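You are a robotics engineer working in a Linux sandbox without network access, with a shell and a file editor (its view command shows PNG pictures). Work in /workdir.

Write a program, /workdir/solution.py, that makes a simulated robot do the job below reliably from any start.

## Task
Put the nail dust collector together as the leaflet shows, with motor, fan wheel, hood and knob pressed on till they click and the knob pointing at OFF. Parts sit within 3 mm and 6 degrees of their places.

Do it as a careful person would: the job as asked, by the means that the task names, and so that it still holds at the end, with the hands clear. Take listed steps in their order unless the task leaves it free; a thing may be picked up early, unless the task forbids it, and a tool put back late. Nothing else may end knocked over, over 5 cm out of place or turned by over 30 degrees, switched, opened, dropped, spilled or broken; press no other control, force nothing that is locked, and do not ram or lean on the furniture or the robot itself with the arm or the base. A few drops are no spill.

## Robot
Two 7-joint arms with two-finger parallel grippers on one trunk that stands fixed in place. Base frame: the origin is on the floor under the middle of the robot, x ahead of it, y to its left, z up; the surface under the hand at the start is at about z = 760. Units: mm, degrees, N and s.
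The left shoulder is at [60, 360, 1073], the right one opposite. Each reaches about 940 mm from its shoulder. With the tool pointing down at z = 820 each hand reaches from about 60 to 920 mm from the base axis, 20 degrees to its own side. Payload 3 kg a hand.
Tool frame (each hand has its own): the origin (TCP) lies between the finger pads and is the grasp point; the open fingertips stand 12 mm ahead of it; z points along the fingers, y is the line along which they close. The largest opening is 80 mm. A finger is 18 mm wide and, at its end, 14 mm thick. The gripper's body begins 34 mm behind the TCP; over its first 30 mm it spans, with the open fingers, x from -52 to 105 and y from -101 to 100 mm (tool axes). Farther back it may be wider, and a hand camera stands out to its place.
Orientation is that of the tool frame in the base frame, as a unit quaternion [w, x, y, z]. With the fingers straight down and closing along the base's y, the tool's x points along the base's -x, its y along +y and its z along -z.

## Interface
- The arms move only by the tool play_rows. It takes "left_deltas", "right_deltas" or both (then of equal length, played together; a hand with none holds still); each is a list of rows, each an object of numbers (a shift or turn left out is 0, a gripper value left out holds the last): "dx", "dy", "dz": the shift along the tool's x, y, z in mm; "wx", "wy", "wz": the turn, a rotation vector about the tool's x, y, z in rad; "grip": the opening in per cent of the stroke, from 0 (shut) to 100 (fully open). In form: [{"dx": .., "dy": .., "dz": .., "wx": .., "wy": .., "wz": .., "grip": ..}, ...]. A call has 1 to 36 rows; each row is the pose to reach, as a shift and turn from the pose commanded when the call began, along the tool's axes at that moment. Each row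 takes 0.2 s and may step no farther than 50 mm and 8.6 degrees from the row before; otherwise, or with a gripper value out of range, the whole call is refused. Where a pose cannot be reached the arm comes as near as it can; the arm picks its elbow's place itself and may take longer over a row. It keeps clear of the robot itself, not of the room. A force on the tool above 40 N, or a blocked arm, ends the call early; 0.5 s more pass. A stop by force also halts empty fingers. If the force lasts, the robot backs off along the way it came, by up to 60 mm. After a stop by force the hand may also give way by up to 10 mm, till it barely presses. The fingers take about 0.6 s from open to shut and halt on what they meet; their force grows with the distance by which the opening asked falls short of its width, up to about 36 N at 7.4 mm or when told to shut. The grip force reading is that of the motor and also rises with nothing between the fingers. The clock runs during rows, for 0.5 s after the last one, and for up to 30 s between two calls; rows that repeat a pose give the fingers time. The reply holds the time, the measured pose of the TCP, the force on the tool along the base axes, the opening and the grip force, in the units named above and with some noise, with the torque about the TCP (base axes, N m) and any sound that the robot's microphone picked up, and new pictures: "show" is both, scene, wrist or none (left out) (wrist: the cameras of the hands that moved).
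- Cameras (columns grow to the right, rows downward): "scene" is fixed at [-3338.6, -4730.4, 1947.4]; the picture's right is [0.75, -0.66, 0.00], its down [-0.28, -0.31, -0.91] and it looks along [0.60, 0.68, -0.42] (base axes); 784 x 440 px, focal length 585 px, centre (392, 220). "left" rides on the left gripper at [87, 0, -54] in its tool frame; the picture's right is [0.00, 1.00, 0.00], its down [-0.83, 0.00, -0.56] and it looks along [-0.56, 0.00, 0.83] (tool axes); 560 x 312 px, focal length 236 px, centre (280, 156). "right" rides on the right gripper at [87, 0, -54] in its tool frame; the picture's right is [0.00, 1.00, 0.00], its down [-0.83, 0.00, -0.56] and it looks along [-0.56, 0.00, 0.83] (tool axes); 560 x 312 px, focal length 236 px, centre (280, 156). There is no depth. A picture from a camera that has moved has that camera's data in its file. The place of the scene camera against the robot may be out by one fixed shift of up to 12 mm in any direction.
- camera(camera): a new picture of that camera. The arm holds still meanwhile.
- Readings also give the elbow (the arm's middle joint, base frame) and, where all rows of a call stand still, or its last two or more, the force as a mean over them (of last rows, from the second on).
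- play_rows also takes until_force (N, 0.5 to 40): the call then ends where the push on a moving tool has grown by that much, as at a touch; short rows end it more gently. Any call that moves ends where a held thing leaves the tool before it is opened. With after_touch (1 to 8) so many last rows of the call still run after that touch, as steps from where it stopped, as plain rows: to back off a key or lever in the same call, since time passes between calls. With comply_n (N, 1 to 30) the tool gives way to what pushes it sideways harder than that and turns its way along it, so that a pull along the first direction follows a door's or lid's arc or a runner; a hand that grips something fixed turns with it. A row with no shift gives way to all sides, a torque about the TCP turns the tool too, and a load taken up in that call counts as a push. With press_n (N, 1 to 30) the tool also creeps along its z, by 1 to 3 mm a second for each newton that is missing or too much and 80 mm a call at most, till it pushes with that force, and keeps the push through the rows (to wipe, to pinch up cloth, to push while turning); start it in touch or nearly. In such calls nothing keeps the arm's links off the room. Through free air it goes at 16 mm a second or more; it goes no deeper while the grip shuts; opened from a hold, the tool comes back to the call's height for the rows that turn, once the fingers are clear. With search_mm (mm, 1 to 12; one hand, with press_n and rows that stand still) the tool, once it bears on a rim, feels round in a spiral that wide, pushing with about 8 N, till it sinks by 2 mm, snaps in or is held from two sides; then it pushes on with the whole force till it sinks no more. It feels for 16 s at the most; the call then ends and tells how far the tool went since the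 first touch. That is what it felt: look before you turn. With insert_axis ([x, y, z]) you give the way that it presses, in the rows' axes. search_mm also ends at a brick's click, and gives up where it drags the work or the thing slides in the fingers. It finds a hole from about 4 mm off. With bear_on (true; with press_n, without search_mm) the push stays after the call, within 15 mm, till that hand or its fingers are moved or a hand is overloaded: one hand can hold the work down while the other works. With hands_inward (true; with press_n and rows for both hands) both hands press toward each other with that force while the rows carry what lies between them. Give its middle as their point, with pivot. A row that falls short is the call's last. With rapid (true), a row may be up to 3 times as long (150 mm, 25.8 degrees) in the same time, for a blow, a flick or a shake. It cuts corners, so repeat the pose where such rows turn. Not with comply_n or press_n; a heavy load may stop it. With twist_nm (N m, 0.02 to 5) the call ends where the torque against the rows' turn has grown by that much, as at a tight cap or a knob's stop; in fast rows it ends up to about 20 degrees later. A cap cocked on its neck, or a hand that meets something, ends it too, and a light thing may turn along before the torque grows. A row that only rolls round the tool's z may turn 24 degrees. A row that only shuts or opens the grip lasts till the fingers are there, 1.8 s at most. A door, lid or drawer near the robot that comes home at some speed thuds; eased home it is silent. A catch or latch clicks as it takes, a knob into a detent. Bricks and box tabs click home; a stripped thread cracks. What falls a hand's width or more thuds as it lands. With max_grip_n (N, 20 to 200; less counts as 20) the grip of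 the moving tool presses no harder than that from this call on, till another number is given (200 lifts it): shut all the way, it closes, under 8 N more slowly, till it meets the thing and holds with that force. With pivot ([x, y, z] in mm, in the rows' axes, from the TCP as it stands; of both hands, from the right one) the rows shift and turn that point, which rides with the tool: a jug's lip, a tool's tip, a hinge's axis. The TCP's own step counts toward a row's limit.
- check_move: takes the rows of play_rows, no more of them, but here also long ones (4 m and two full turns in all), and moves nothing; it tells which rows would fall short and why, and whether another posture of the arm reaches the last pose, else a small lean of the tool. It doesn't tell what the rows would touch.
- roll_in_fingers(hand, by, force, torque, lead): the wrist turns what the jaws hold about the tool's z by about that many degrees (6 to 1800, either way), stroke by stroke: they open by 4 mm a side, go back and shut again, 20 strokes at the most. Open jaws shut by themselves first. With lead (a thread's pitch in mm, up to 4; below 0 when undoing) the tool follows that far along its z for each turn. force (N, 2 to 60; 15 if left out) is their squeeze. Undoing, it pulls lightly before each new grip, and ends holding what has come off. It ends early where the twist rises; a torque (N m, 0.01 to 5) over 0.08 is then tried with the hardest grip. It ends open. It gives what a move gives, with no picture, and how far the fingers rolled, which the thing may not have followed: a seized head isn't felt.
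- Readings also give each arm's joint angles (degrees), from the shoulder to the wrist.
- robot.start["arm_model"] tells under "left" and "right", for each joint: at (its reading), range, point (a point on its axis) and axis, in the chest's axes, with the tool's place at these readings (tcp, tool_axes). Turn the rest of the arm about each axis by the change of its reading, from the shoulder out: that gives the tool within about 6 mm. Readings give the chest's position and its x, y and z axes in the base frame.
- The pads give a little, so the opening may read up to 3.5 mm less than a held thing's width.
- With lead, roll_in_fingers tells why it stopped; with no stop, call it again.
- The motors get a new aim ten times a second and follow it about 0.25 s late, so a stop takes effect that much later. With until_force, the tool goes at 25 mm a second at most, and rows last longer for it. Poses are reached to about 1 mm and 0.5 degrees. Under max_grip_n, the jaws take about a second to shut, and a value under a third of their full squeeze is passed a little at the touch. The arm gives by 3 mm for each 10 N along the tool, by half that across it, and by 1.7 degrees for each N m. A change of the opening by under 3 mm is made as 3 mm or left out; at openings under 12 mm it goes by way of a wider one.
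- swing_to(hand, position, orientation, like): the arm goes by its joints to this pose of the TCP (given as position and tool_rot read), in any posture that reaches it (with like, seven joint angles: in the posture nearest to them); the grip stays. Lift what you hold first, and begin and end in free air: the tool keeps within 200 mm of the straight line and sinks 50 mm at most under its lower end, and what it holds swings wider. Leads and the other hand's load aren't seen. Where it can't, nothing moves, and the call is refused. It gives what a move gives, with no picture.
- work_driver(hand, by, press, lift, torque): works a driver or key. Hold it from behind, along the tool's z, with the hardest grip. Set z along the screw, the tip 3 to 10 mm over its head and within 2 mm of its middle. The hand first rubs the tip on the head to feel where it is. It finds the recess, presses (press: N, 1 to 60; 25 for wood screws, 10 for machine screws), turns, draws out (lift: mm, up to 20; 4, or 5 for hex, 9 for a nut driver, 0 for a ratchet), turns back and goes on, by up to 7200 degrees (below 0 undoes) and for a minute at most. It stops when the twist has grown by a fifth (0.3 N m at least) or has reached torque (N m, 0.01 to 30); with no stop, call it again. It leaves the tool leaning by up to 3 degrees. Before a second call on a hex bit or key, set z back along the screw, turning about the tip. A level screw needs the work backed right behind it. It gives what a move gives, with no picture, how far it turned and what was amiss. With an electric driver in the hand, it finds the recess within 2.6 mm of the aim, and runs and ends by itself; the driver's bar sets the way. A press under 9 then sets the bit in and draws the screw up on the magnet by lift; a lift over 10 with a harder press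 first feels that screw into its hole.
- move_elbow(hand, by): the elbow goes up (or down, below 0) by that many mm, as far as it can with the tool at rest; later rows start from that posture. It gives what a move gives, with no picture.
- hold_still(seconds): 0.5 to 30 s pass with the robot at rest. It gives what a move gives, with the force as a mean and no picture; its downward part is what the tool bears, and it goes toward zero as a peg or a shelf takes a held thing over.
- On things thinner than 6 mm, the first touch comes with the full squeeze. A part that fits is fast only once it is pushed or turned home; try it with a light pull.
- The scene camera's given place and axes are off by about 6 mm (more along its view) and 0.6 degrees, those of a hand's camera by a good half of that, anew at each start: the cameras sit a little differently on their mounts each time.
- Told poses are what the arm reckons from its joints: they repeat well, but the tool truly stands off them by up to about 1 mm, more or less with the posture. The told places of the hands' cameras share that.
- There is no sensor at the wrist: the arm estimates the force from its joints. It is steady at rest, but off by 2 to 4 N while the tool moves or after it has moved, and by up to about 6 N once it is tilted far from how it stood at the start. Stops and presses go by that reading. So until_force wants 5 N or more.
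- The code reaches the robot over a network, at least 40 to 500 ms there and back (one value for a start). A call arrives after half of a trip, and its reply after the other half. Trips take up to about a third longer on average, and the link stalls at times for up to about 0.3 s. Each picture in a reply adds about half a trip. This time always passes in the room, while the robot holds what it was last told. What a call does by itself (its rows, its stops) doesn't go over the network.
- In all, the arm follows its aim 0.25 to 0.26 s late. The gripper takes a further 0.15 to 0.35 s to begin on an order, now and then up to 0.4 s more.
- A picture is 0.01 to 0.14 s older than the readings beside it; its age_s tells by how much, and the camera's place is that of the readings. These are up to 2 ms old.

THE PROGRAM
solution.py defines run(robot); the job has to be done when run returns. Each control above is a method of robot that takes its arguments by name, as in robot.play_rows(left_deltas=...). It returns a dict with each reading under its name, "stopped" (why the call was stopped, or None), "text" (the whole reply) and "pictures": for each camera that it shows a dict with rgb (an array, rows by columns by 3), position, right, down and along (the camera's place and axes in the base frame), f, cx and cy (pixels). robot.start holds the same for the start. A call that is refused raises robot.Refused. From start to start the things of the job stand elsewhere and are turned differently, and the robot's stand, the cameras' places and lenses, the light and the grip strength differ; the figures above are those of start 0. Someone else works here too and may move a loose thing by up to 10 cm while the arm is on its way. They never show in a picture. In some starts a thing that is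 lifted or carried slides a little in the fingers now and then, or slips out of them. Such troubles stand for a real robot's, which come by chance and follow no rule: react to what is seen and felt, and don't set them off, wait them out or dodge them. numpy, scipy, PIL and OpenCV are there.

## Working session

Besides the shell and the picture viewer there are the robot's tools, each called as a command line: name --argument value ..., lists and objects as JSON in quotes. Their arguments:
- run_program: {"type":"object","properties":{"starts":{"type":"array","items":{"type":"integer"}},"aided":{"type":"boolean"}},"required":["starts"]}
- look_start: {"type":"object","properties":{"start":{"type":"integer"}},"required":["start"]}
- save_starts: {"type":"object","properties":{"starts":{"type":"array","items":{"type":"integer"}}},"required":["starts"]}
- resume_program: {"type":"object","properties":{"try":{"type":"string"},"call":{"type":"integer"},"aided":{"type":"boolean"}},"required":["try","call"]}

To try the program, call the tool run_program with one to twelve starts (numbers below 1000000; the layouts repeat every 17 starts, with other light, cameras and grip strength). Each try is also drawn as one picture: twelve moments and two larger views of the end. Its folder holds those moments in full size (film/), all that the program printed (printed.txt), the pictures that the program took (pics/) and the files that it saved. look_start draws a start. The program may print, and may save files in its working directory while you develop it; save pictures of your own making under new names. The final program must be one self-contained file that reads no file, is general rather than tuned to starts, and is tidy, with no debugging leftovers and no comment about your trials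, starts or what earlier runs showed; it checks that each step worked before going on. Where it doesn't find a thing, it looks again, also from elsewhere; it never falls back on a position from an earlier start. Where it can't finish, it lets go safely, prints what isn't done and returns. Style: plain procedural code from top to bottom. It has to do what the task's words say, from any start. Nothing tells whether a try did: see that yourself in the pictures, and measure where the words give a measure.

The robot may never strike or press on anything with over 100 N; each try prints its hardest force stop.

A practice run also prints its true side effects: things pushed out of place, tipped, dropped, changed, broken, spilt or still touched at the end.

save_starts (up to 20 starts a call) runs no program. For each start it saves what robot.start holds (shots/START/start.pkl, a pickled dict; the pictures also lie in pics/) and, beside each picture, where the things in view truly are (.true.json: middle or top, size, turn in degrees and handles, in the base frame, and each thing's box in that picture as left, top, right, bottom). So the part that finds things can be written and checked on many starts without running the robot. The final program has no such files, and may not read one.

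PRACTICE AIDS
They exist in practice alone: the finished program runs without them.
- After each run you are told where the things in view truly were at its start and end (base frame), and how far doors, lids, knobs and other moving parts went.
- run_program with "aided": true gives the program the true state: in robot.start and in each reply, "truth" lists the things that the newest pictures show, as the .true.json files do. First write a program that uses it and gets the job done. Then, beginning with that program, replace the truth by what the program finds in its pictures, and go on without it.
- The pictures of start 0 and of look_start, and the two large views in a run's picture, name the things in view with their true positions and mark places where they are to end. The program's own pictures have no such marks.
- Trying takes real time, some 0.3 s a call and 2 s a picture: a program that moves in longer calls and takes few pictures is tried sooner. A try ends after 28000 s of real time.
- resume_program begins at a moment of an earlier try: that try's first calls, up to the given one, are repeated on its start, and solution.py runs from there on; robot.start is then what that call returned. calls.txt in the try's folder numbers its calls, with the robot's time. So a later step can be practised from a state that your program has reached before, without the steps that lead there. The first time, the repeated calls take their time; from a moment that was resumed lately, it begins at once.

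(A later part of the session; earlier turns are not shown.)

```bash
cd /workdir && wc -l src/*.py && cat src/a_base.py src/b_motion.py
```

```text
  109 src/a_base.py
  123 src/b_motion.py
  189 src/c_camera.py
  250 src/d_fit.py
   76 src/e_parts.py
  119 src/f_find.py
  110 src/g_plan.py
  231 src/h_task.py
 1207 total
"""Assembles the nail dust collector: motor, fan wheel, guard, two filters, hood, knob.

Lengths are in mm, angles in degrees, forces in N. A pose is a 4x4 matrix in the base frame.
"""
import itertools

import cv2
import numpy as np
from scipy.optimize import least_squares
from scipy.spatial.transform import Rotation

HANDS = ("left", "right")
SIDE = {"left": 1, "right": -1}
UP = np.array([0.0, 0.0, 1.0])
FINGERS_DOWN = np.diag([-1.0, 1.0, -1.0, 1.0])
ROW_KEYS = ("dx", "dy", "dz", "wx", "wy", "wz")

# The arms and hands.
SHOULDER_ASIDE = 360.0
WRIST_BEHIND_TCP = 207.0
WRIST_ASIDE = 88.0
MIN_STRETCH = 235.0
MAX_STRETCH = 706.0
MAX_ROLL = 150.0
STROKE = 80.0
TIP = 12.0
FINGER_BLOCKS = ([(9, 0, 12), (9, 14, 12), (9, 0, -7), (9, 14, -7)],
                 [(9, 6, -7), (9, 14, -7), (11, 10, -25), (11, 26, -25), (11, 10, -36), (11, 27, -36)])
PAD_CORNER = np.array([8.7, 9.45, 9.5])
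HAND_BODY = np.array([*itertools.product((-20, 0, 20), range(-100, 101, 20), (-34,)),
                      *itertools.product((-30, 30), range(-90, 91, 30), (-46,)),
                      *itertools.product((-22, 0, 22), (-101, 101), (-55, -75, -95)),
                      *itertools.product((-52,), (-18, 18), (-47, -87)),
                      *itertools.product((73, 110), (-21, 21), (-50, -95))], float)

# Heights of the TCP over the desk: above the parts, and above everything on the desk.
TRAVEL_HEIGHT = 140.0
OVERVIEW_HEIGHT = 330.0
NOMINAL_DESK = 760.0

# The flattest view that is used (distance over height), and the views for calibrating a camera:
# height, roll, lean, and how far the hand stays short of the place.
MAX_SLANT = 2.2
CALIBRATION_VIEWS = ((250, 0, 0, 60), (190, 0, 22, 150), (200, 0, -15, 40), (190, 70, 0, 40), (190, -70, 0, 40), (170, -150, 0, 0))

# What the program knows at the moment; filled in by run().
state = {}


# ---------------------------------------------------------------- poses

def shift(x=0.0, y=0.0, z=0.0):
    pose = np.eye(4)
    pose[:3, 3] = x, y, z
    return pose


def turn(x=0.0, y=0.0, z=0.0):
    pose = np.eye(4)
    pose[:3, :3] = cv2.Rodrigues(np.radians([x, y, z]))[0]
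    return pose


def inverse(pose):
    return np.linalg.inv(pose)


def apply(pose, points):
    return np.asarray(points, float) @ pose[:3, :3].T + pose[:3, 3]


def unit(vectors):
    return vectors / np.maximum(np.linalg.norm(vectors, axis=-1, keepdims=True), 1e-9)


def wrap(angle):
    return (angle + 180.0) % 360.0 - 180.0


def ramp(values, start, end):
    return np.clip((values - start) / (end - start), 0, 1)


def bearing(vector):
    return np.degrees(np.arctan2(vector[..., 1], vector[..., 0]))


def rotation_vector(pose):
    return Rotation.from_matrix(pose[:3, :3]).as_rotvec(degrees=True)


def lean_of(pose):
    """How an upright thing leans, as a rotation vector in x and y."""
    axis = pose[:3, 2]
    return unit(np.array([-axis[1], axis[0]])) * np.degrees(np.arctan2(np.hypot(*axis[:2]), axis[2]))


def yaw_of(pose):
    return np.degrees(np.arctan2(pose[..., 1, 0] - pose[..., 0, 1], pose[..., 0, 0] + pose[..., 1, 1]))


def distance(one, other):
    return np.linalg.norm(one[:3, 3] - other[:3, 3])


def angle_between(one, other):
    return np.linalg.norm(rotation_vector(inverse(one) @ other))


# ---------------------------------------------------------------- moving the arms

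def play(hand, rows, **options):
    reply = state["robot"].play_rows(**{hand + "_deltas": rows}, **options)
    state["readings"].update(reply)
    state["clicked"] |= any(sound in str(reply.get("heard")) for sound in ("snap", "click"))
    return reply


def reading(hand, name):
    return np.array(state["readings"][hand + "_" + name], float)


def tool_pose(hand):
    pose = shift(*reading(hand, "position"))
    pose[:3, :3] = Rotation.from_quat(np.roll(reading(hand, "tool_rot"), -1)).as_matrix()
    return pose


def azimuth(hand, position):
    return bearing(position - state["shoulder"][hand])


def wrist_place(hand, tool):
    """Where a tool pose puts the wrist: behind the TCP and off the tool's axis toward the shoulder."""
    axis = tool[..., :3, 2]
    behind = tool[..., :3, 3] - WRIST_BEHIND_TCP * axis
    return behind + WRIST_ASIDE * unit(np.cross(axis, np.cross(state["shoulder"][hand] - behind, axis)))


def stretch(hand, tool):
    return np.linalg.norm(wrist_place(hand, tool) - state["shoulder"][hand], axis=-1)


def middle_yaw(hand, tool):
    """The tool's yaw at which the last joint stands in the middle of its range."""
    return azimuth(hand, tool[..., :3, 3]) - 45.0 * SIDE[hand]


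def wrist_roll(hand, tool):
    return wrap(yaw_of(tool @ FINGERS_DOWN) - middle_yaw(hand, tool))


def path_coordinates(hand, tool):
    """Position, lean and yaw, with the yaw unwound so that paths keep within the last joint's range."""
    return np.r_[tool[:3, 3], lean_of(tool @ FINGERS_DOWN), middle_yaw(hand, tool) + wrist_roll(hand, tool)]


def row_to(start, goal):
    step = inverse(start) @ goal
    return dict(zip(ROW_KEYS, map(float, np.r_[step[:3, 3], np.radians(rotation_vector(step))])))


def move(hand, *goals, step=30.0, **options):
    """Takes the tool through the poses on straight lines; tells whether it got there unhindered."""
    corners = [path_coordinates(hand, pose) for pose in (tool_pose(hand), *goals)]
    path = []
    for here, there in zip(corners, corners[1:]):
        way = there - here
        count = int(max(np.linalg.norm(way[:3]) / step, np.linalg.norm(way[3:]) / 7.0)) + 1
        path += [here + way * min(index + 1, count) / count for index in range(count + 1)]
    for first in range(0, len(path), 36):
        start = tool_pose(hand)
        rows = [row_to(start, shift(*at[:3]) @ turn(*at[3:5]) @ turn(z=at[5]) @ FINGERS_DOWN)
                for at in path[first:first + 36]]
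        if play(hand, rows, **options)["stopped"]:
            return False
    return distance(tool_pose(hand), goals[-1]) < 5.0


def nudge(hand, way):
    """Shifts the commanded pose by a vector in the base frame, whatever the tool bears on."""
    start = tool_pose(hand)
    return play(hand, [row_to(start, shift(*way * share) @ start) for share in (1 / 3, 2 / 3, 1, 1)])


def set_opening(hand, opening):
    if abs(opening - reading(hand, "width")) > 1:
        play(hand, [{"grip": 100.0 * min(opening, STROKE) / STROKE}] * 3)


def at_height(tool, height):
    return shift(z=state["desk"] + height - tool[2, 3]) @ tool


def in_free_air(hand, tool):
    """The nearest pose at that height which is within easy reach and lets the hand turn clear of the leaflet."""
    leaflet = state["poses"].get("leaflet")
    for _ in range(200):
        if leaflet is not None and apply(inverse(leaflet), tool[:3, 3])[0] < 165:
            way = leaflet[:3, 0]
        elif not MIN_STRETCH + 10 < stretch(hand, tool) < MAX_STRETCH - 3:
            way = turn(z=azimuth(hand, tool[:3, 3]))[:3, 0] * np.sign(MAX_STRETCH - 3 - stretch(hand, tool))
        else:
            break
        tool = shift(*3 * way) @ tool
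    return tool


def rise(hand, height=TRAVEL_HEIGHT):
    tool = tool_pose(hand)
    return tool[2, 3] > state["desk"] + height - 5 or move(hand, in_free_air(hand, at_height(tool, height)))


def travel(hand, goal, height=TRAVEL_HEIGHT):
    """Takes the tool up, across and down to a pose."""
    if distance(tool_pose(hand), goal) < 12 and angle_between(tool_pose(hand), goal) < 12:
        return move(hand, goal)
    above = in_free_air(hand, at_height(goal, max(height, goal[2, 3] - state["desk"])))
    return rise(hand, height) and move(hand, above, goal)


def park(hand):
    travel(hand, shift(*state["shoulder"][hand] + [320, 110 * SIDE[hand], 50]) @ FINGERS_DOWN)


def work_with(hand):
    """Gets the other arm out of this one's way."""
    if state["working"] != hand:
        park(state["working"])
        state["working"] = hand
```

```bash
cd /workdir && cat src/c_camera.py src/d_fit.py
```

```text
# ---------------------------------------------------------------- cameras

def make_picture(hand, raw):
    told = shift(*raw["position"])
    told[:3, :3] = Rotation.from_matrix(np.c_[raw["right"], raw["down"], raw["along"]]).as_matrix()
    picture = {"hand": hand, "rgb": np.asarray(raw["rgb"], np.float32), "told": told, "told_f": raw["f"],
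               "centre": np.array([raw["cx"], raw["cy"]]) - 0.5,
               "tool": tool_pose(hand), "opening": float(reading(hand, "width"))}
    return prepare(picture)


def mounted(picture, mount):
    """The picture with its camera corrected by a shift, a turn and a change of focal length in per cent."""
    return dict(picture, camera=picture["told"] @ shift(*mount[:3]) @ turn(*mount[3:6]),
                f=picture["told_f"] * (1 + mount[6] / 100))


def colour_gains(picture):
    """Gains that make the speckled desk a neutral mid grey; the camera's last ones where too little of it shows."""
    blurred = cv2.blur(picture["rgb"], (9, 9))
    greyish = (blurred.min(2) > 70) & (blurred.max(2) < 1.4 * blurred.min(2))
    desk = cv2.erode(picture["speckle"] & greyish, np.ones((15, 15))) > 0
    if desk.sum() > 2000:
        state["balance"][picture["hand"]] = 170 / np.median(blurred[desk], 0)
    return state["balance"].get(picture["hand"], np.float32(1.0))


def prepare(picture):
    """Applies the camera's calibration and colour balance and marks the pixels that the fingers leave free."""
    picture = mounted(picture, state["mount"].get(picture["hand"], np.zeros(7)))
    picture["speckle"] = speckle(cv2.GaussianBlur(picture["rgb"].mean(2), (0, 0), 0.8), 4e-4)
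    picture["smooth"] = cv2.GaussianBlur(picture["rgb"] * colour_gains(picture), (0, 0), 0.7)
    picture["maps"] = {}
    picture["free"] = np.ones(picture["rgb"].shape[:2], np.uint8)
    for side, corners in itertools.product((1, -1), FINGER_BLOCKS):
        block = (np.array(corners) + [0, picture["opening"] / 2, 0]) * [1, side, 1]
        cover(picture, picture["free"], apply(picture["tool"], np.r_[block, block * [-1, 1, 1]]),
              3 if picture["hand"] in state["mount"] else 14)
    return picture


def without_held(picture):
    """Masks the part that is in the fingers."""
    if state["held"] is not None:
        name, held = state["held"]
        for shape in SHAPES[kind_of(name)]:
            cover(picture, picture["free"], apply(picture["tool"] @ held, shape["rings"].reshape(-1, 3)), 3)
    return picture


def take_picture(hand):
    return make_picture(hand, state["robot"].camera(camera=hand)["pictures"][hand])


def project(picture, points):
    local = (points - picture["camera"][:3, 3]) @ picture["camera"][:3, :3]
    return picture["centre"] + picture["f"] * local[..., :2] / np.maximum(local[..., 2:], 5.0)


def onto_plane(picture, pixels, z):
    eye = picture["camera"][:3, 3]
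    rays = np.c_[(pixels - picture["centre"]) / picture["f"], np.ones(len(pixels))] @ picture["camera"][:3, :3].T
    return eye + rays * (z - eye[2]) / rays[:, 2:]


def sample(image, pixels, method=cv2.INTER_LINEAR):
    grid = pixels.astype(np.float32).reshape(len(pixels), -1, 2)
    return cv2.remap(image, grid, None, method).reshape(pixels.shape[:-1] + image.shape[2:])


def cover(picture, mask, points, margin):
    """Clears the mask where the convex body with these corners shows."""
    hull = cv2.convexHull(np.round(project(picture, points)).astype(np.int32))
    cv2.fillConvexPoly(mask, hull, 0)
    cv2.polylines(mask, [hull], True, 0, 2 * margin)


def level_grid(centre, radius, z, cell):
    steps = np.arange(-radius, radius + cell / 2, cell)
    return np.stack(np.broadcast_arrays(centre[0] + steps[None], centre[1] + steps[:, None], z), -1)


def from_above(picture, image, grid, slant=MAX_SLANT):
    """The image laid onto a level grid, and where on the grid it is seen steeply enough."""
    pixels = project(picture, grid)
    rays = picture["camera"][:3, 3] - grid
    seen = sample(picture["free"], pixels, cv2.INTER_NEAREST) > 0
    return sample(image, pixels), seen & (np.linalg.norm(rays, axis=-1) < slant * rays[..., 2])


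def speckle(grey, least):
    """Where an image shows the desk's speckled top."""
    grain = cv2.cornerMinEigenVal(grey / (cv2.blur(grey, (15, 15)) + 30), 7)
    return cv2.morphologyEx((grain > least).astype(np.uint8), cv2.MORPH_CLOSE, np.ones((3, 3)))


def patch_offset(one, other, row, column, half, reach):
    """How far a patch of one map lies shifted in the other, or None without a clear match."""
    wide = half + reach
    score = cv2.matchTemplate(other[row - wide:row + wide + 1, column - wide:column + wide + 1],
                              one[row - half:row + half + 1, column - half:column + half + 1], cv2.TM_CCOEFF_NORMED)
    _, best, _, (u, v) = cv2.minMaxLoc(score)
    if best < 0.7 or min(u, v) == 0 or max(u, v) == 2 * reach:
        return None
    near = score[v - 1:v + 2, u - 1:u + 2]
    slope = np.array([near[1, 2] - near[1, 0], near[2, 1] - near[0, 1]]) / 2
    mixed = (near[2, 2] + near[0, 0] - near[2, 0] - near[0, 2]) / 4
    bend = np.array([[near[1, 2] + near[1, 0] - 2 * best, mixed], [mixed, near[2, 1] + near[0, 1] - 2 * best]])
    if np.linalg.eigvalsh(bend).max() > -0.04:
        return None
    return np.array([u, v]) - reach - np.linalg.solve(bend, slope)


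def speckle_matches(pictures, centre, desk, reach):
    """Pixels at which pairs of pictures show the same spots of the desk."""
    half = 11
    grid = level_grid(centre, 330, desk, 1.0)
    maps, usable = [], []
    for picture in pictures:
        grey, seen = from_above(picture, picture["rgb"].mean(2), grid, 1.9)
        maps.append(cv2.GaussianBlur(grey, (0, 0), 1.0))
        usable.append(cv2.erode(speckle(maps[-1], 6e-5) & seen, np.ones((2 * half + 1,) * 2)))
    matches = []
    for one, other in itertools.combinations(range(len(pictures)), 2):
        spots = np.argwhere((usable[one] & usable[other])[48:-48:14, 48:-48:14]) * 14 + 48
        pairs = []
        for row, column in spots[::len(spots) // 90 + 1]:
            offset = patch_offset(maps[one], maps[other], row, column, half, reach)
            if offset is not None:
                pairs.append([grid[row, column], grid[row, column] + np.r_[offset, 0]])
        if len(pairs) > 5:
            pairs = np.array(pairs)
            matches.append((one, other, project(pictures[one], pairs[:, 0]), project(pictures[other], pairs[:, 1])))
    return matches


def peak_position(steps, profile):
    index = 1 + np.argmax(profile[1:-1])
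    before, top, after = profile[index - 1:index + 2]
    return steps[index] + (steps[1] - steps[0]) * np.clip((after - before) / (4 * top - 2 * before - 2 * after + 1e-9), -1, 1)


def pad_corners(picture):
    """The outer, lower corner of each finger pad's face."""
    corner = PAD_CORNER + [0, picture["opening"] / 2, 0]
    return np.array([corner, corner * [1, -1, 1]])


def pad_pixels(pictures):
    """Where those two corners show in this camera."""
    picture = pictures[0]
    grey = cv2.GaussianBlur(np.median([each["rgb"].mean(2) for each in pictures], 0), (0, 0), 1.0)
    steps, along = np.arange(-4.5, 4.6, 0.15), np.arange(2.5, 7.0, 0.25)
    corners = pad_corners(picture)
    for corner in corners:
        outward = np.array([0, np.sign(corner[1]), 0])
        for across, edge in ((outward, -2 * UP), (UP, -outward), (outward, -1.5 * UP)):
            patch = corner + steps[:, None, None] * across + along[None, :, None] * edge
            profile = sample(grey, project(picture, apply(picture["tool"], patch)), cv2.INTER_CUBIC).mean(1)
            corner += across * peak_position(steps[2:-2], profile[4:] - profile[:-4])
    return project(picture, apply(picture["tool"], corners))


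def mount_misfit(values, pictures, matches, pads):
    """Values: the mount's seven corrections, the desk's height, and a small error of each arm pose."""
    errors = values[8:].reshape(-1, 6)
    views = [mounted(picture, values[:7] + np.r_[error, 0]) for picture, error in zip(pictures, errors)]
    misses = np.concatenate([project(views[other], onto_plane(views[one], here, values[7])) - there
                             for one, other, here, there in matches])
    misses /= 0.25 * (1 + (misses ** 2).sum(1, keepdims=True) / 0.04) ** 0.3
    expected = np.mean([project(mounted(each, values), apply(each["tool"], pad_corners(each))) for each in pictures], 0)
    pad_misses = [] if pads is None else (expected - pads).ravel() / 0.3
    return np.r_[misses.ravel(), pad_misses, values[:7] / [3, 3, 3, 0.4, 0.4, 0.4, 0.1],
                 (errors / [0.15, 0.15, 0.15, 0.03, 0.03, 0.03]).ravel()]


def solve_mount(pictures, centre):
    """The camera's true seat on the hand and the desk's height, or None if the desk was seen too little."""
    values = np.r_[np.zeros(7), state["desk"], np.zeros(6 * len(pictures))]
    pads = None
    for reach in (20, 4):
        matches = speckle_matches([mounted(picture, values) for picture in pictures], centre, values[7], reach)
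        if len(matches) < 6:
            return None
        values = least_squares(mount_misfit, values, args=(pictures, matches, pads), max_nfev=20, x_scale="jac").x
        pads = pad_pixels([mounted(picture, values) for picture in pictures])
    return values[:7], values[7]


# ---------------------------------------------------------------- fitting shapes to pictures

def outline(block):
    """Points and outward normals round a block's footprint, a rectangle with rounded corners."""
    (half_x, half_y), radius = block["half"], block["radius"]
    hubs = np.array([(1, 1), (-1, 1), (-1, -1), (1, -1)]) * [half_x - radius, half_y - radius]
    centres, angles = [], []
    for index in range(4):
        here, there = hubs[index], hubs[(index + 1) % 4]
        round_count, straight_count = int(3 + radius / 2), int(np.linalg.norm(there - here) / 4)
        centres += [here] * round_count + [here + (there - here) * (k + 0.5) / straight_count for k in range(straight_count)]
        angles += [index + (k + 0.5) / round_count for k in range(round_count)] + [index + 1] * straight_count
    angles = np.array(angles) * np.pi / 2
    normals = np.c_[np.cos(angles), np.sin(angles), 0 * angles]
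    return np.c_[np.array(centres) + block["at"], 0 * angles] + radius * normals, normals


def block(colour, half, radius, low, high, at=(0, 0), bevel=0.0, kind="solid"):
    """An upright block of a part. Of a "hole" or a "top" only the upper rim counts; a "screen" only hides what is behind it."""
    made = {"colour": colour, "half": np.array(half, float), "radius": radius, "low": low, "high": high,
            "at": np.array(at, float), "kind": kind}
    points, normals = outline(made)
    levels = [(0, low), (0, high - bevel), (bevel, high)] if bevel else [(0, low), (0, high)]
    walls = [normals, unit(normals + UP)] if bevel else [normals]
    made["rings"] = np.array([points - inset * normals + z * UP for inset, z in levels])
    made["faces"] = np.array([0 * normals - UP, *walls, 0 * normals + UP])
    return made


def disc(colour, radius, low, high, **more):
    return block(colour, (radius, radius), radius, low, high, **more)


def silhouette(shape, eye):
    """Points, tangents and outward directions of a block's edges as seen from a place in its part's frame."""
    rings, faces = shape["rings"], shape["faces"]
    tangents = np.cross(UP, faces[1])
    if shape["kind"] in ("hole", "top"):
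        return rings[-1], tangents, faces[1] * (1 if shape["kind"] == "top" else -1)
    found = []
    for ring, below, above in zip(rings, faces, faces[1:]):
        rim = ((eye - ring) * below).sum(1) * ((eye - ring) * above).sum(1) < 0
        found.append((ring[rim], tangents[rim], (below + above)[rim]))
    facing = (unit(eye - rings[0]) * faces[1]).sum(1)
    rises = np.arange(1.5, rings[1, 0, 2] - rings[0, 0, 2] - 1, 3.0)[:, None] * UP
    for index in np.flatnonzero(facing * np.roll(facing, 1) < 0):
        index -= abs(facing[index - 1]) < abs(facing[index])
        found.append((rings[0, index] + rises, 0 * rises + UP, 0 * rises + faces[1, index]))
    return [np.concatenate(column) for column in zip(*found)]


def expected_edges(picture, blocks, pose):
    """For each block, the edge points that show and their outward normals in the picture. Earlier blocks hide later ones."""
    eye = apply(inverse(pose), picture["camera"][:3, 3])
    free = picture["free"].copy()
    edges = []
    for shape in blocks:
        if shape["kind"] != "screen":
            points, tangents, outward = silhouette(shape, eye)
            pixels, ahead, outside = (project(picture, apply(pose, points + 0.2 * way)) for way in (0, tangents, outward))
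            normals = unit((ahead - pixels)[:, ::-1] * [1, -1])
            normals *= np.sign(((outside - pixels) * normals).sum(1, keepdims=True))
            shown = sample(free, pixels, cv2.INTER_NEAREST) > 0
            if "window" in shape:
                through = points + (eye - points) * (shape["window"][2] - points[:, 2:]) / (eye[2] - points[:, 2:])
                shown &= (np.abs(through[:, :2]) < shape["window"][:2]).all(1)
            if shown.any():
                edges.append((shape["colour"], points[shown], pixels[shown], normals[shown]))
        if shape["kind"] != "hole":
            cover(picture, free, apply(pose, shape["rings"].reshape(-1, 3)), 1)
    return edges


def edge_offsets(picture, colour, pixels, normals, reach):
    """How far along each normal the thing's colour really ends; NaN where no edge shows."""
    steps = np.arange(-reach - 2.5, reach + 2.6, 0.5)
    lines = (pixels[:, None, None] + steps[:, None, None] * normals[:, None, None]
             + np.array([-1.0, 0.0, 1.0])[:, None] * (normals[:, ::-1] * [1, -1])[:, None, None])
    rgb = sample(picture["smooth"], lines).mean(2)
    contrast = np.linalg.norm(rgb[:, 6:-2] - rgb[:, 2:-6], axis=2)
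    before, middle, after = contrast[:, :-2], contrast[:, 1:-1], contrast[:, 2:]
    leaving = 0.2
    if colour != "any":
        member = sample(colour_map(picture, colour), lines).mean(2)
        leaving = np.clip(member[:, 1:-9] - member[:, 9:-1], 0, 1)
    score = ((middle >= before) & (middle >= after)) * np.sqrt(middle) * leaving
    index = np.arange(len(pixels)), np.argmax(score * np.exp(-(steps[5:-5] / reach) ** 2), 1)
    fine = (after - before)[index] / (4 * middle - 2 * before - 2 * after + 1e-6)[index]
    return np.where(score[index] > 0.6, steps[5:-5][index[1]] + 0.5 * fine, np.nan)


def nudged(pose, step, axes):
    """The pose shifted and turned by six small values, along and about the axes of another frame."""
    return axes @ shift(*step[:3]) @ turn(*step[3:]) @ inverse(axes) @ pose


def fit_pose(blocks, pictures, guess, slack, axes=None):
    """Pulls a shape onto the edges in the pictures. Slack says how far off the guess may be along each of the axes.

    Gives the pose and, for each picture, the share of its edges that were found in place.
    """
    axes = guess if axes is None else axes
    step = np.zeros(6)
    nearest = min(distance(picture["camera"], guess) / picture["f"] for picture in pictures)
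    for reach in np.geomspace(np.clip(max(slack[:3]) / nearest, 4, 14), 2, 6):
        pose = nudged(guess, step, axes)
        variants = [nudged(guess, step + 0.01 * way, axes) for way in np.eye(6)]
        slopes, offsets, owners = [np.zeros((0, 6))], [np.zeros(0)], []
        for index, picture in enumerate(pictures):
            for colour, points, pixels, normals in expected_edges(picture, blocks, pose):
                offsets.append(edge_offsets(picture, colour, pixels, normals, reach))
                slopes.append(np.array([((project(picture, apply(variant, points)) - pixels) * normals).sum(1)
                                        for variant in variants]).T / 0.01)
                owners += [index] * len(points)
        slopes, offsets = np.concatenate(slopes), np.nan_to_num(np.concatenate(offsets), nan=1e4)
        change = np.zeros(6)
        for scale in np.geomspace(reach / 2, reach / 6, 5):
            weighted = slopes.T / (1 + ((offsets - slopes @ change) / scale) ** 2) ** 1.5
            change = np.linalg.solve(weighted @ slopes + np.diag(1 / np.square(slack)),
                                     weighted @ offsets - step / np.square(slack))
        step += change
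    in_place = np.bincount(owners, np.abs(offsets - slopes @ change) < 0.9, len(pictures))
    return nudged(guess, step, axes), in_place / np.maximum(np.bincount(owners, minlength=len(pictures)), 15)


def colour_map(picture, colour):
    """How much each pixel looks like one of the colours that tell the things apart."""
    if colour not in picture["maps"]:
        red, green, blue = np.moveaxis(np.log(picture["smooth"] + 15), 2, 0)
        light = np.log(picture["smooth"].mean(2) + 15)
        grey = ramp(np.hypot(red - green, blue - green), 0.24, 0.13)
        recipes = {
            "darker": lambda: -light / 0.4,
            "lighter": lambda: light / 0.3,
            "bluer": lambda: (blue - red) / 0.4,
            "orange": lambda: ramp(red - blue, 0.3, 1.0) * ramp(green - blue, 0.1, 0.35),
            "brass": lambda: ramp(green - blue, 0.04, 0.2) * ramp(red - blue, -0.1, 0.1),
            "not brass": lambda: 1 - colour_map(picture, "brass"),
            "red": lambda: cv2.dilate(ramp(red - green, 0.05, 0.2), np.ones((5, 5))),
            "pink": lambda: ramp(red - green, 0.04, 0.15) * ramp(red - green, 0.55, 0.4) * ramp(blue - green, -0.2, -0.08),
            "blue": lambda: ramp(blue - red, 0.25, 0.5) * ramp(blue - green, 0.06, 0.14),
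            "board": lambda: ramp(blue - red, 0.1, 0.2) * ramp(light, 4.4, 4.7),
            "black": lambda: ramp(light, 4.9, 4.5) * ramp(np.abs(blue - green), 0.35, 0.2) * ramp(red - green, 0.3, 0.1),
            "paper": lambda: ramp(blue - green, 0.06, 0.0) * grey * ramp(light, 5.3, 5.0),
            "steel": lambda: grey * ramp(light, 4.4, 4.7),
            "white": lambda: grey * ramp(light, 4.8, 5.15),
            "plain": lambda: ramp(cv2.medianBlur(np.hypot(*np.gradient(light)), 3), 0.03, 0.012),
            "cream": lambda: ramp(red - blue, 0.05, 0.13) * ramp(red - green, 0.2, 0.12) * ramp(light, 4.4, 4.7),
            "speckled": lambda: picture["speckle"] * cv2.blur(grey * ramp(light, 4.3, 4.7), (5, 5)),
            "ground": lambda: np.maximum(colour_map(picture, "board"), colour_map(picture, "speckled")),
            "plain steel": lambda: colour_map(picture, "steel") * colour_map(picture, "plain"),
            "plain white": lambda: colour_map(picture, "white") * colour_map(picture, "plain"),
        }
        picture["maps"][colour] = recipes[colour]().astype(np.float32)
    return picture["maps"][colour]


def footprint_distance(points, half, radius):
    """Signed distance in the plane from a rounded rectangle."""
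    beyond = np.abs(points[..., :2]) - half + radius
    return np.linalg.norm(np.maximum(beyond, 0), axis=-1) + np.minimum(beyond.max(-1), 0) - radius


def patch(colour, share, z, half, radius=0.0, at=(0, 0), band=99.0):
    """A level area, or a band along its border, that has a colour: the share runs from a poor match to a full one."""
    return {"colour": colour, "share": share, "z": z, "half": half, "radius": radius, "at": at, "band": band}


def patch_mask(area, points):
    inside = -footprint_distance(points[..., :2] - area["at"], area["half"], area["radius"])
    return (inside >= 0) & (inside <= area["band"])


def colour_match(kind, picture, pose):
    """How well the picture's colours fit a thing at that pose, from 0 to 1."""
    match = 1.0
    for area in LOOKS[kind]:
        points = level_grid(area["at"], max(area["half"]), area["z"], 1.5)
        pixels = project(picture, apply(pose, points[patch_mask(area, points)]))
        seen = sample(picture["free"], pixels, cv2.INTER_NEAREST) > 0
        share = sample(colour_map(picture, area["colour"]), pixels)[seen].sum() / max(seen.sum(), 1)
        match *= ramp(share, *area["share"]) if seen.mean() > 0.2 else 0.5
    return match


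def likely_poses(kind, picture, centre, radius, count):
    """Level poses near a place at which the picture has a thing's pattern of colours, the best first."""
    size = max(max(np.abs(area["at"]) + area["half"]) for area in LOOKS[kind])
    cell = 2.0 if size < 40 else 4.0
    z = state["desk"] + RESTING_HEIGHT[kind]
    local = level_grid((0, 0), cell * int(1.3 * size / cell), 0.0, cell)
    layers = []
    for area in LOOKS[kind]:
        member, seen = from_above(picture, colour_map(picture, area["colour"]), level_grid(centre, radius, z + area["z"], cell))
        layers.append(np.where(seen, member, np.float32(np.mean(area["share"]))))
    yaws = np.zeros(1) if kind in ("motor", "wheel", "knob") else np.arange(0, SYMMETRY[kind], 7.5)
    scores = np.ones((len(yaws),) + layers[0].shape, np.float32)
    for (index, yaw), (area, layer) in itertools.product(enumerate(yaws), list(zip(LOOKS[kind], layers))):
        kernel = patch_mask(area, apply(turn(z=-yaw), local)).astype(np.float32)
        share = cv2.filter2D(layer, -1, kernel / kernel.sum(), borderType=cv2.BORDER_CONSTANT)
        scores[index] *= np.tanh(np.maximum((share - area["share"][0]) / (area["share"][1] - area["share"][0]), 0))
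    grid, poses = level_grid(centre, radius, z, cell), []
    while len(poses) < count and scores.max() > 0.03:
        index, row, column = np.unravel_index(scores.argmax(), scores.shape)
        poses.append(shift(*grid[row, column]) @ turn(z=yaws[index]))
        near = np.linalg.norm(grid - grid[row, column], axis=-1) < 25
        scores[(np.abs(wrap(yaws - yaws[index])) < 40)[:, None, None] & near] = 0
    return poses


def turned_to_mark(pictures, knob):
    """The knob's pose, turned so that its -y runs along the white mark."""
    yaws = np.arange(-184.0, 185.0, 2.0)
    lines = np.array([apply(knob @ turn(z=yaw), [(x, -y, 16) for x in (-1, 0, 1) for y in range(3, 11)]) for yaw in yaws])
    light = sum(sample(colour_map(picture, "lighter"), project(picture, lines)).mean(1) for picture in pictures)
    return knob @ turn(z=peak_position(yaws, light))


def share_in_view(kind, picture, pose):
    points = apply(pose, SHAPES[kind][-1]["rings"][-1])
    rays = picture["camera"][:3, 3] - points
    steep = np.linalg.norm(rays, axis=1) < MAX_SLANT * rays[:, 2]
    return np.mean(steep * sample(picture["free"], project(picture, points), cv2.INTER_NEAREST))


def match(kind, pictures, guess, slack, axes=None):
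    """Fits a thing to those pictures that show it; gives a score from 0 to 1 and the pose."""
    pictures = [picture for picture in pictures if share_in_view(kind, picture, guess) > 0.15]
    if not pictures:
        return 0.0, guess
    if kind == "knob":
        marked = turned_to_mark(pictures, fit_pose(SHAPES[kind][1:], pictures, guess, slack, axes)[0])
        guess = guess @ turn(z=yaw_of(inverse(guess) @ marked))
    pose, edges = fit_pose(state["shapes"][kind], pictures, guess, slack, axes)
    weights = np.array([share_in_view(kind, picture, pose) ** 2 for picture in pictures])
    colours = [colour_match(kind, picture, pose) for picture in pictures]
    return weights @ (edges * colours) / (weights.sum() + 0.02), pose


def search(kind, pictures, centre, radius):
    """Poses at which the pictures show a thing of that kind, each with its score, the best first."""
    seen = [match(kind, [picture], guess, RESTING_SLACK[kind])
            for picture in pictures for guess in likely_poses(kind, picture, centre, radius, 4)]
    distinct = []
    for score, pose in sorted(seen, key=lambda each: -each[0]):
        if score > 0.15 and not any(distance(pose, other) < 12 and angle_between(pose, other) < 15 for other in distinct):
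            distinct.append(pose)
    return sorted((match(kind, pictures, pose, RESTING_SLACK[kind]) for pose in distinct[:8]), key=lambda each: -each[0])
```

```bash
cd /workdir && cat src/e_parts.py src/f_find.py
```

```text
# ---------------------------------------------------------------- the parts

# A part's origin is the middle of its underside. The housing's lies under the motor's seat, with x toward
# the controls and y from OFF toward MAX.
WELL = np.array([59.0, 49.0, 70.0])
SEATS = {"motor": (0, 0, 7.6), "wheel": (0, 0, 30), "guard": (0, 0, 53.6), "filter 1": (-34, 0, 56.6),
         "filter 2": (34, 0, 56.6), "hood": (0, 0, 66), "knob": (96, -16, 66)}
SHAPES = {
    "housing": [disc("any", 10, 66, 76, at=(96, -16), kind="screen"),
                block("any", (64, 54), 2, 66, 70, kind="screen"),
                disc("darker", 2.4, 66, 66.2, at=(96, -37), kind="top"),
                disc("darker", 2.6, 66, 66.2, at=(96, 44), kind="top"),
                block("lighter", (100, 70), 14, 0, 66, at=(22, 0), bevel=2)],
    "motor": [disc("any", 3, 22.5, 34, bevel=0.6), disc("any", 18, 20.3, 22.2, bevel=1.3),
              disc("not brass", 18, 15.6, 20.3), disc("brass", 18, 8.5, 15.6), disc("any", 18, 0, 8.5, kind="screen")],
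    "wheel": [disc("any", 11, 3, 21, bevel=0.7), disc("orange", 43, 0, 2.8)],
    "guard": [block("any", (7, 45.5), 1.5, 3, 15, bevel=1), block("darker", (60.4, 50.4), 3, 0, 3)],
    "filter": [block("lighter", (22.8, 46.8), 0.5, 0, 22, kind="hole"), block("bluer", (25.9, 49.9), 2, 0, 22)],
    "hood": [block("any", (54, 14), 11, 19, 35.4, at=(0, -40), bevel=3.8), block("pink", (68, 58), 3.5, 0, 19)],
    "knob": [block("lighter", (1.8, 5.8), 0.2, 16, 16.4, at=(0, -6.2), kind="top"), disc("darker", 13.9, 0, 16, bevel=1)],
    "leaflet": [*(block("any", (210, 8), 1, z, z + 30, at=(-210, 0.525 * z - 88), kind="screen") for z in range(0, 270, 30)),
                block("cream", (210, 96), 1, 0, 1, at=(-210, 0), kind="top")],
}
LOOKS = {
    "housing": [patch("plain white", (0.35, 0.7), 66, (24, 64), at=(93, 0)),
                patch("plain white", (0.15, 0.6), 66, (97, 67), 12, at=(22, 0), band=10),
                patch("plain white", (0.9, 0.45), 66, (112, 82), 22, at=(22, 0), band=8),
                patch("red", (-0.7, 0.3), 66, (5, 5), at=(96, -37))],
    "motor": [patch("steel", (0.6, 0.9), 22, (16, 16), 16, band=10), patch("plain", (0.0, 0.45), 22, (14, 14), 14, band=6),
              patch("plain", (1.0, 0.55), 26, (4, 4), 4), patch("plain steel", (0.6, 0.25), 22, (25, 25), 25, band=7),
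              patch("ground", (0.1, 0.5), 12, (42, 42), 42, band=12)],
    "wheel": [patch("orange", (0.5, 0.95), 5, (41, 41), 41), patch("orange", (0.6, 0.1), 5, (56, 56), 56, band=8)],
    "guard": [patch("black", (0.55, 0.88), 3, (59, 49)), patch("black", (0.4, 0.9), 3, (59, 49), band=6),
              patch("ground", (0.25, 0.7), 3, (76, 66), band=12)],
    "filter": [patch("paper", (0.4, 0.8), 21, (20, 44)), patch("blue", (0.0, 0.4), 22, (27, 51), band=4)],
    "hood": [patch("pink", (0.4, 0.85), 19, (66, 38), at=(0, 18)), patch("pink", (0.7, 0.15), 35, (48, 10), at=(0, -40)),
             patch("pink", (0.8, 0.35), 15, (83, 73), band=10)],
    "knob": [patch("black", (0.4, 0.72), 16, (13, 13), 13), patch("steel", (0.0, 0.1), 16, (11, 11), 11),
             patch("ground", (0.3, 0.75), 9, (28, 28), 28, band=8)],
    "leaflet": [patch("cream", (0.4, 0.85), 1, (22, 90), at=(-24, 0)), patch("ground", (0.3, 0.8), 1, (12, 95), at=(14, 0)),
                patch("ground", (0.1, 0.7), 1, (40, 8), at=(-40, -106))],
}
# The turn after which a thing is the same again, the height over the desk at which it is looked for,
# and how far off a first sighting may be (x, y, z, and turns about them).
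SYMMETRY = {"housing": 360, "motor": 0, "wheel": 0, "guard": 180, "filter": 180, "hood": 360, "knob": 360, "leaflet": 360}
BOARD = 6.0
RESTING_HEIGHT = dict.fromkeys(SHAPES, BOARD) | {"housing": 0.0, "leaflet": 0.0, "guard": 10.0}
RESTING_SLACK = dict.fromkeys(SHAPES, (8, 8, 3, 3, 3, 10)) | {
    "housing": (10, 10, 0.5, 0.001, 0.001, 10), "leaflet": (10, 10, 0.1, 0.001, 0.001, 10), "guard": (12, 12, 3, 6, 6, 10)}

# Where the fingertips go on a part, how the hand may be turned and set off there, and the fingers' opening
# when they approach it, hold it and let it go. "room" is the free height under the fingertips.
ALL_ROUND = range(0, 360, 30)
GRIPS = {
    "motor": {"at": (0, 0, 23), "spins": ALL_ROUND, "offsets": (0,), "open": 20, "width": 6, "release": 14},
    "wheel": {"at": (0, 0, 15.8), "spins": ALL_ROUND, "offsets": (0,), "open": 34, "width": 22, "release": 28},
    "guard": {"at": (0, 0, 4.5), "spins": (90, 270), "offsets": range(-30, 31, 15), "room": 1,
              "open": 24, "width": 14, "release": 22},
    "filter": {"at": (0, 0, 14.5), "spins": (90, 270), "offsets": range(-30, 31, 15), "room": 13,
               "open": 62, "width": 52, "release": 56},
    "hood": {"at": (0, -40, 21), "spins": (0, 180), "offsets": range(-24, 25, 12), "room": 1,
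             "open": 40, "width": 28, "release": 38},
    "knob": {"at": (0, 0, 8), "spins": (-40, -20, 0, 20, 40, 140, 160, 180, 200, 220), "offsets": (0,),
             "open": 40, "width": 28, "release": 36},
}
LEANS = (-24, -18, -12, -6, 0, 6, 12, 18, 24)
SIDE_LEANS = (0, -5, 5, -10, 10, -14, 14)
REGRIP_COST = 4.0
# Heights in the housing at which a part is lined up, and at which it first meets its seat's rim.
LINE_UP_HEIGHT = 95.0
ENTRY_HEIGHT = {"motor": 14, "wheel": 42, "guard": 70, "filter 1": 70, "filter 2": 70, "hood": 79, "knob": 76}
# The height at which shut fingertips press on the parts that click.
PRESS_HEIGHT = {"motor": 34, "wheel": 21, "hood": 19, "knob": 16.4}
PRESS_FORCE = 33.0


# ---------------------------------------------------------------- finding things

def kind_of(name):
    return name.split()[0]


def place_of(name):
    return state["poses"][name][:3, 3]


def nearer_hand(place):
    return min(HANDS, key=lambda hand: np.linalg.norm(place - state["shoulder"][hand]))


def view(hand, place, height, roll=0.0, lean=0.0, ahead=0.0):
    """Takes a picture of a place from over it, or from as near to that as the hand can get."""
    work_with(hand)
    attitude = turn(y=-lean) @ turn(z=roll * SIDE[hand]) @ FINGERS_DOWN
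    outward = turn(z=azimuth(hand, place))
    tool = in_free_air(hand, at_height(shift(*place) @ outward @ shift(x=ahead) @ attitude, height))
    aside = apply(inverse(outward), place - tool[:3, 3])[1]
    travel(hand, tool @ turn(z=-np.clip(aside / 2, -45, 45)))
    if state["held"] is None:
        set_opening(hand, STROKE)
    return without_held(take_picture(hand))


def overview(hand, direction):
    """Takes a picture from high up, in a direction from the shoulder that counts toward the arm's own side."""
    return view(hand, state["shoulder"][hand] + 470 * turn(z=direction * SIDE[hand])[:3, 0], OVERVIEW_HEIGHT + 60, lean=8)


def sight(name, pictures, centre, radius, least=0.45):
    """Notes where the pictures show a thing; tells whether they do."""
    others = [pose for other, pose in state["poses"].items() if other != name and kind_of(other) == kind_of(name)]
    found = [(score, pose) for score, pose in search(kind_of(name), pictures, centre, radius)
             if score > least and all(distance(pose, other) > 40 for other in others)]
    if found:
        state["poses"][name] = max(found, key=lambda each: each[0] - np.hypot(*(each[1][:2, 3] - centre[:2])) / 2000)[1]
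    return bool(found)


def look_around(name, hands=HANDS):
    """Looks for a thing from above where it last was, then from above the other things, then all round."""
    places = [pose[:3, 3] for other, pose in state["poses"].items() if other != "leaflet"]
    if name in state["poses"]:
        places.sort(key=lambda place: np.linalg.norm(place - place_of(name)))
    for place in places:
        hand = nearer_hand(place) if nearer_hand(place) in hands else hands[0]
        pictures = [view(hand, place, OVERVIEW_HEIGHT, roll) for roll in (30, -60)]
        if sight(name, pictures, place, 350):
            return
    for hand, direction in itertools.product(hands, (-35, 5, 45)):
        picture = overview(hand, direction)
        if sight(name, [picture], picture["tool"][:3, 3], 550):
            return
    raise RuntimeError(f"the {name} is nowhere to be seen")


def calibrate(hand, place):
    """Finds how this hand's camera sits and how high the desk is; gives the pictures that it took."""
    for ahead in (0, 80):
        pictures = [view(hand, place, height, roll, lean, ahead - back) for height, roll, lean, back in CALIBRATION_VIEWS]
        solution = solve_mount(pictures, place)
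        if solution:
            state["mount"][hand], state["desk"] = solution
            return pictures
    raise RuntimeError(f"the {hand} camera shows too little of the desk")


def survey():
    """Calibrates both cameras and notes roughly where everything is."""
    ahead = np.array([600.0, 0.0, state["desk"]])
    pictures = [overview(hand, -8) for hand in HANDS]
    for name in ("housing", "wheel", "hood"):
        if not sight(name, pictures, ahead, 850, least=0.35):
            look_around(name)
    pictures += calibrate("right", place_of("hood")) + calibrate("left", (place_of("housing") + place_of("wheel")) / 2)
    pictures = [prepare(picture) for picture in pictures]
    for name in ("housing", *SEATS):
        centre, radius = (place_of(name), 180) if name in state["poses"] else (place_of("housing"), 550)
        if not sight(name, pictures, centre, radius):
            look_around(name)
    pictures.append(view("left", 0.7 * place_of("guard") + 0.3 * place_of("housing"), OVERVIEW_HEIGHT, 45))
    sight("leaflet", pictures[-1:], place_of("guard"), 300, least=0.3) or sight("leaflet", pictures, place_of("guard"), 300, least=0.3)


def settled(kind, pictures, pose):
    """The best fit near a pose, trying several leans; a lean too slight to measure is taken as level."""
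    slack = np.array(RESTING_SLACK[kind], float)
    leans = [(0, 0), (1, 0), (-1, 0), (0, 1), (0, -1)] if slack[3] > 1 else [(0, 0)]
    score, pose = max((match(kind, pictures, pose @ turn(*1.3 * slack[3:5] * lean), slack) for lean in leans),
                      key=lambda each: each[0])
    if np.radians(np.linalg.norm(lean_of(pose))) * SHAPES[kind][-1]["half"].max() < 1.5:
        level = shift(*apply(pose, 15 * UP) - 15 * UP) @ turn(z=yaw_of(pose))
        score, pose = match(kind, pictures, level, (2, 2, 2, 0.001, 0.001, 3))
    return score, pose


def measure(hand, name):
    """Measures a thing's pose from two close views, and looks round for it where it is gone."""
    kind = kind_of(name)
    for _ in range(4):
        guess = state["poses"][name]
        height = max(TRAVEL_HEIGHT, guess[2, 3] - state["desk"] + SHAPES[kind][0]["high"] + 100)
        rolls = sorted((35, -65), key=lambda roll: abs(roll + 45 - SIDE[hand] * wrist_roll(hand, tool_pose(hand))))
        pictures = [view(hand, guess[:3, 3], height, roll) for roll in rolls]
        fits = [settled(kind, pictures, guess)]
        if sight(name, pictures, guess[:3, 3], 240, least=0.3):
            fits.append(settled(kind, pictures, state["poses"][name]))
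        score, pose = max(fits, key=lambda each: each[0])
        state["poses"][name] = pose if score > 0.42 else guess
        if score <= 0.42:
            look_around(name, HANDS if state["held"] is None else (hand,))
        elif distance(pose, guess) < 45:
            return
    raise RuntimeError(f"the {name} can't be made out")
```

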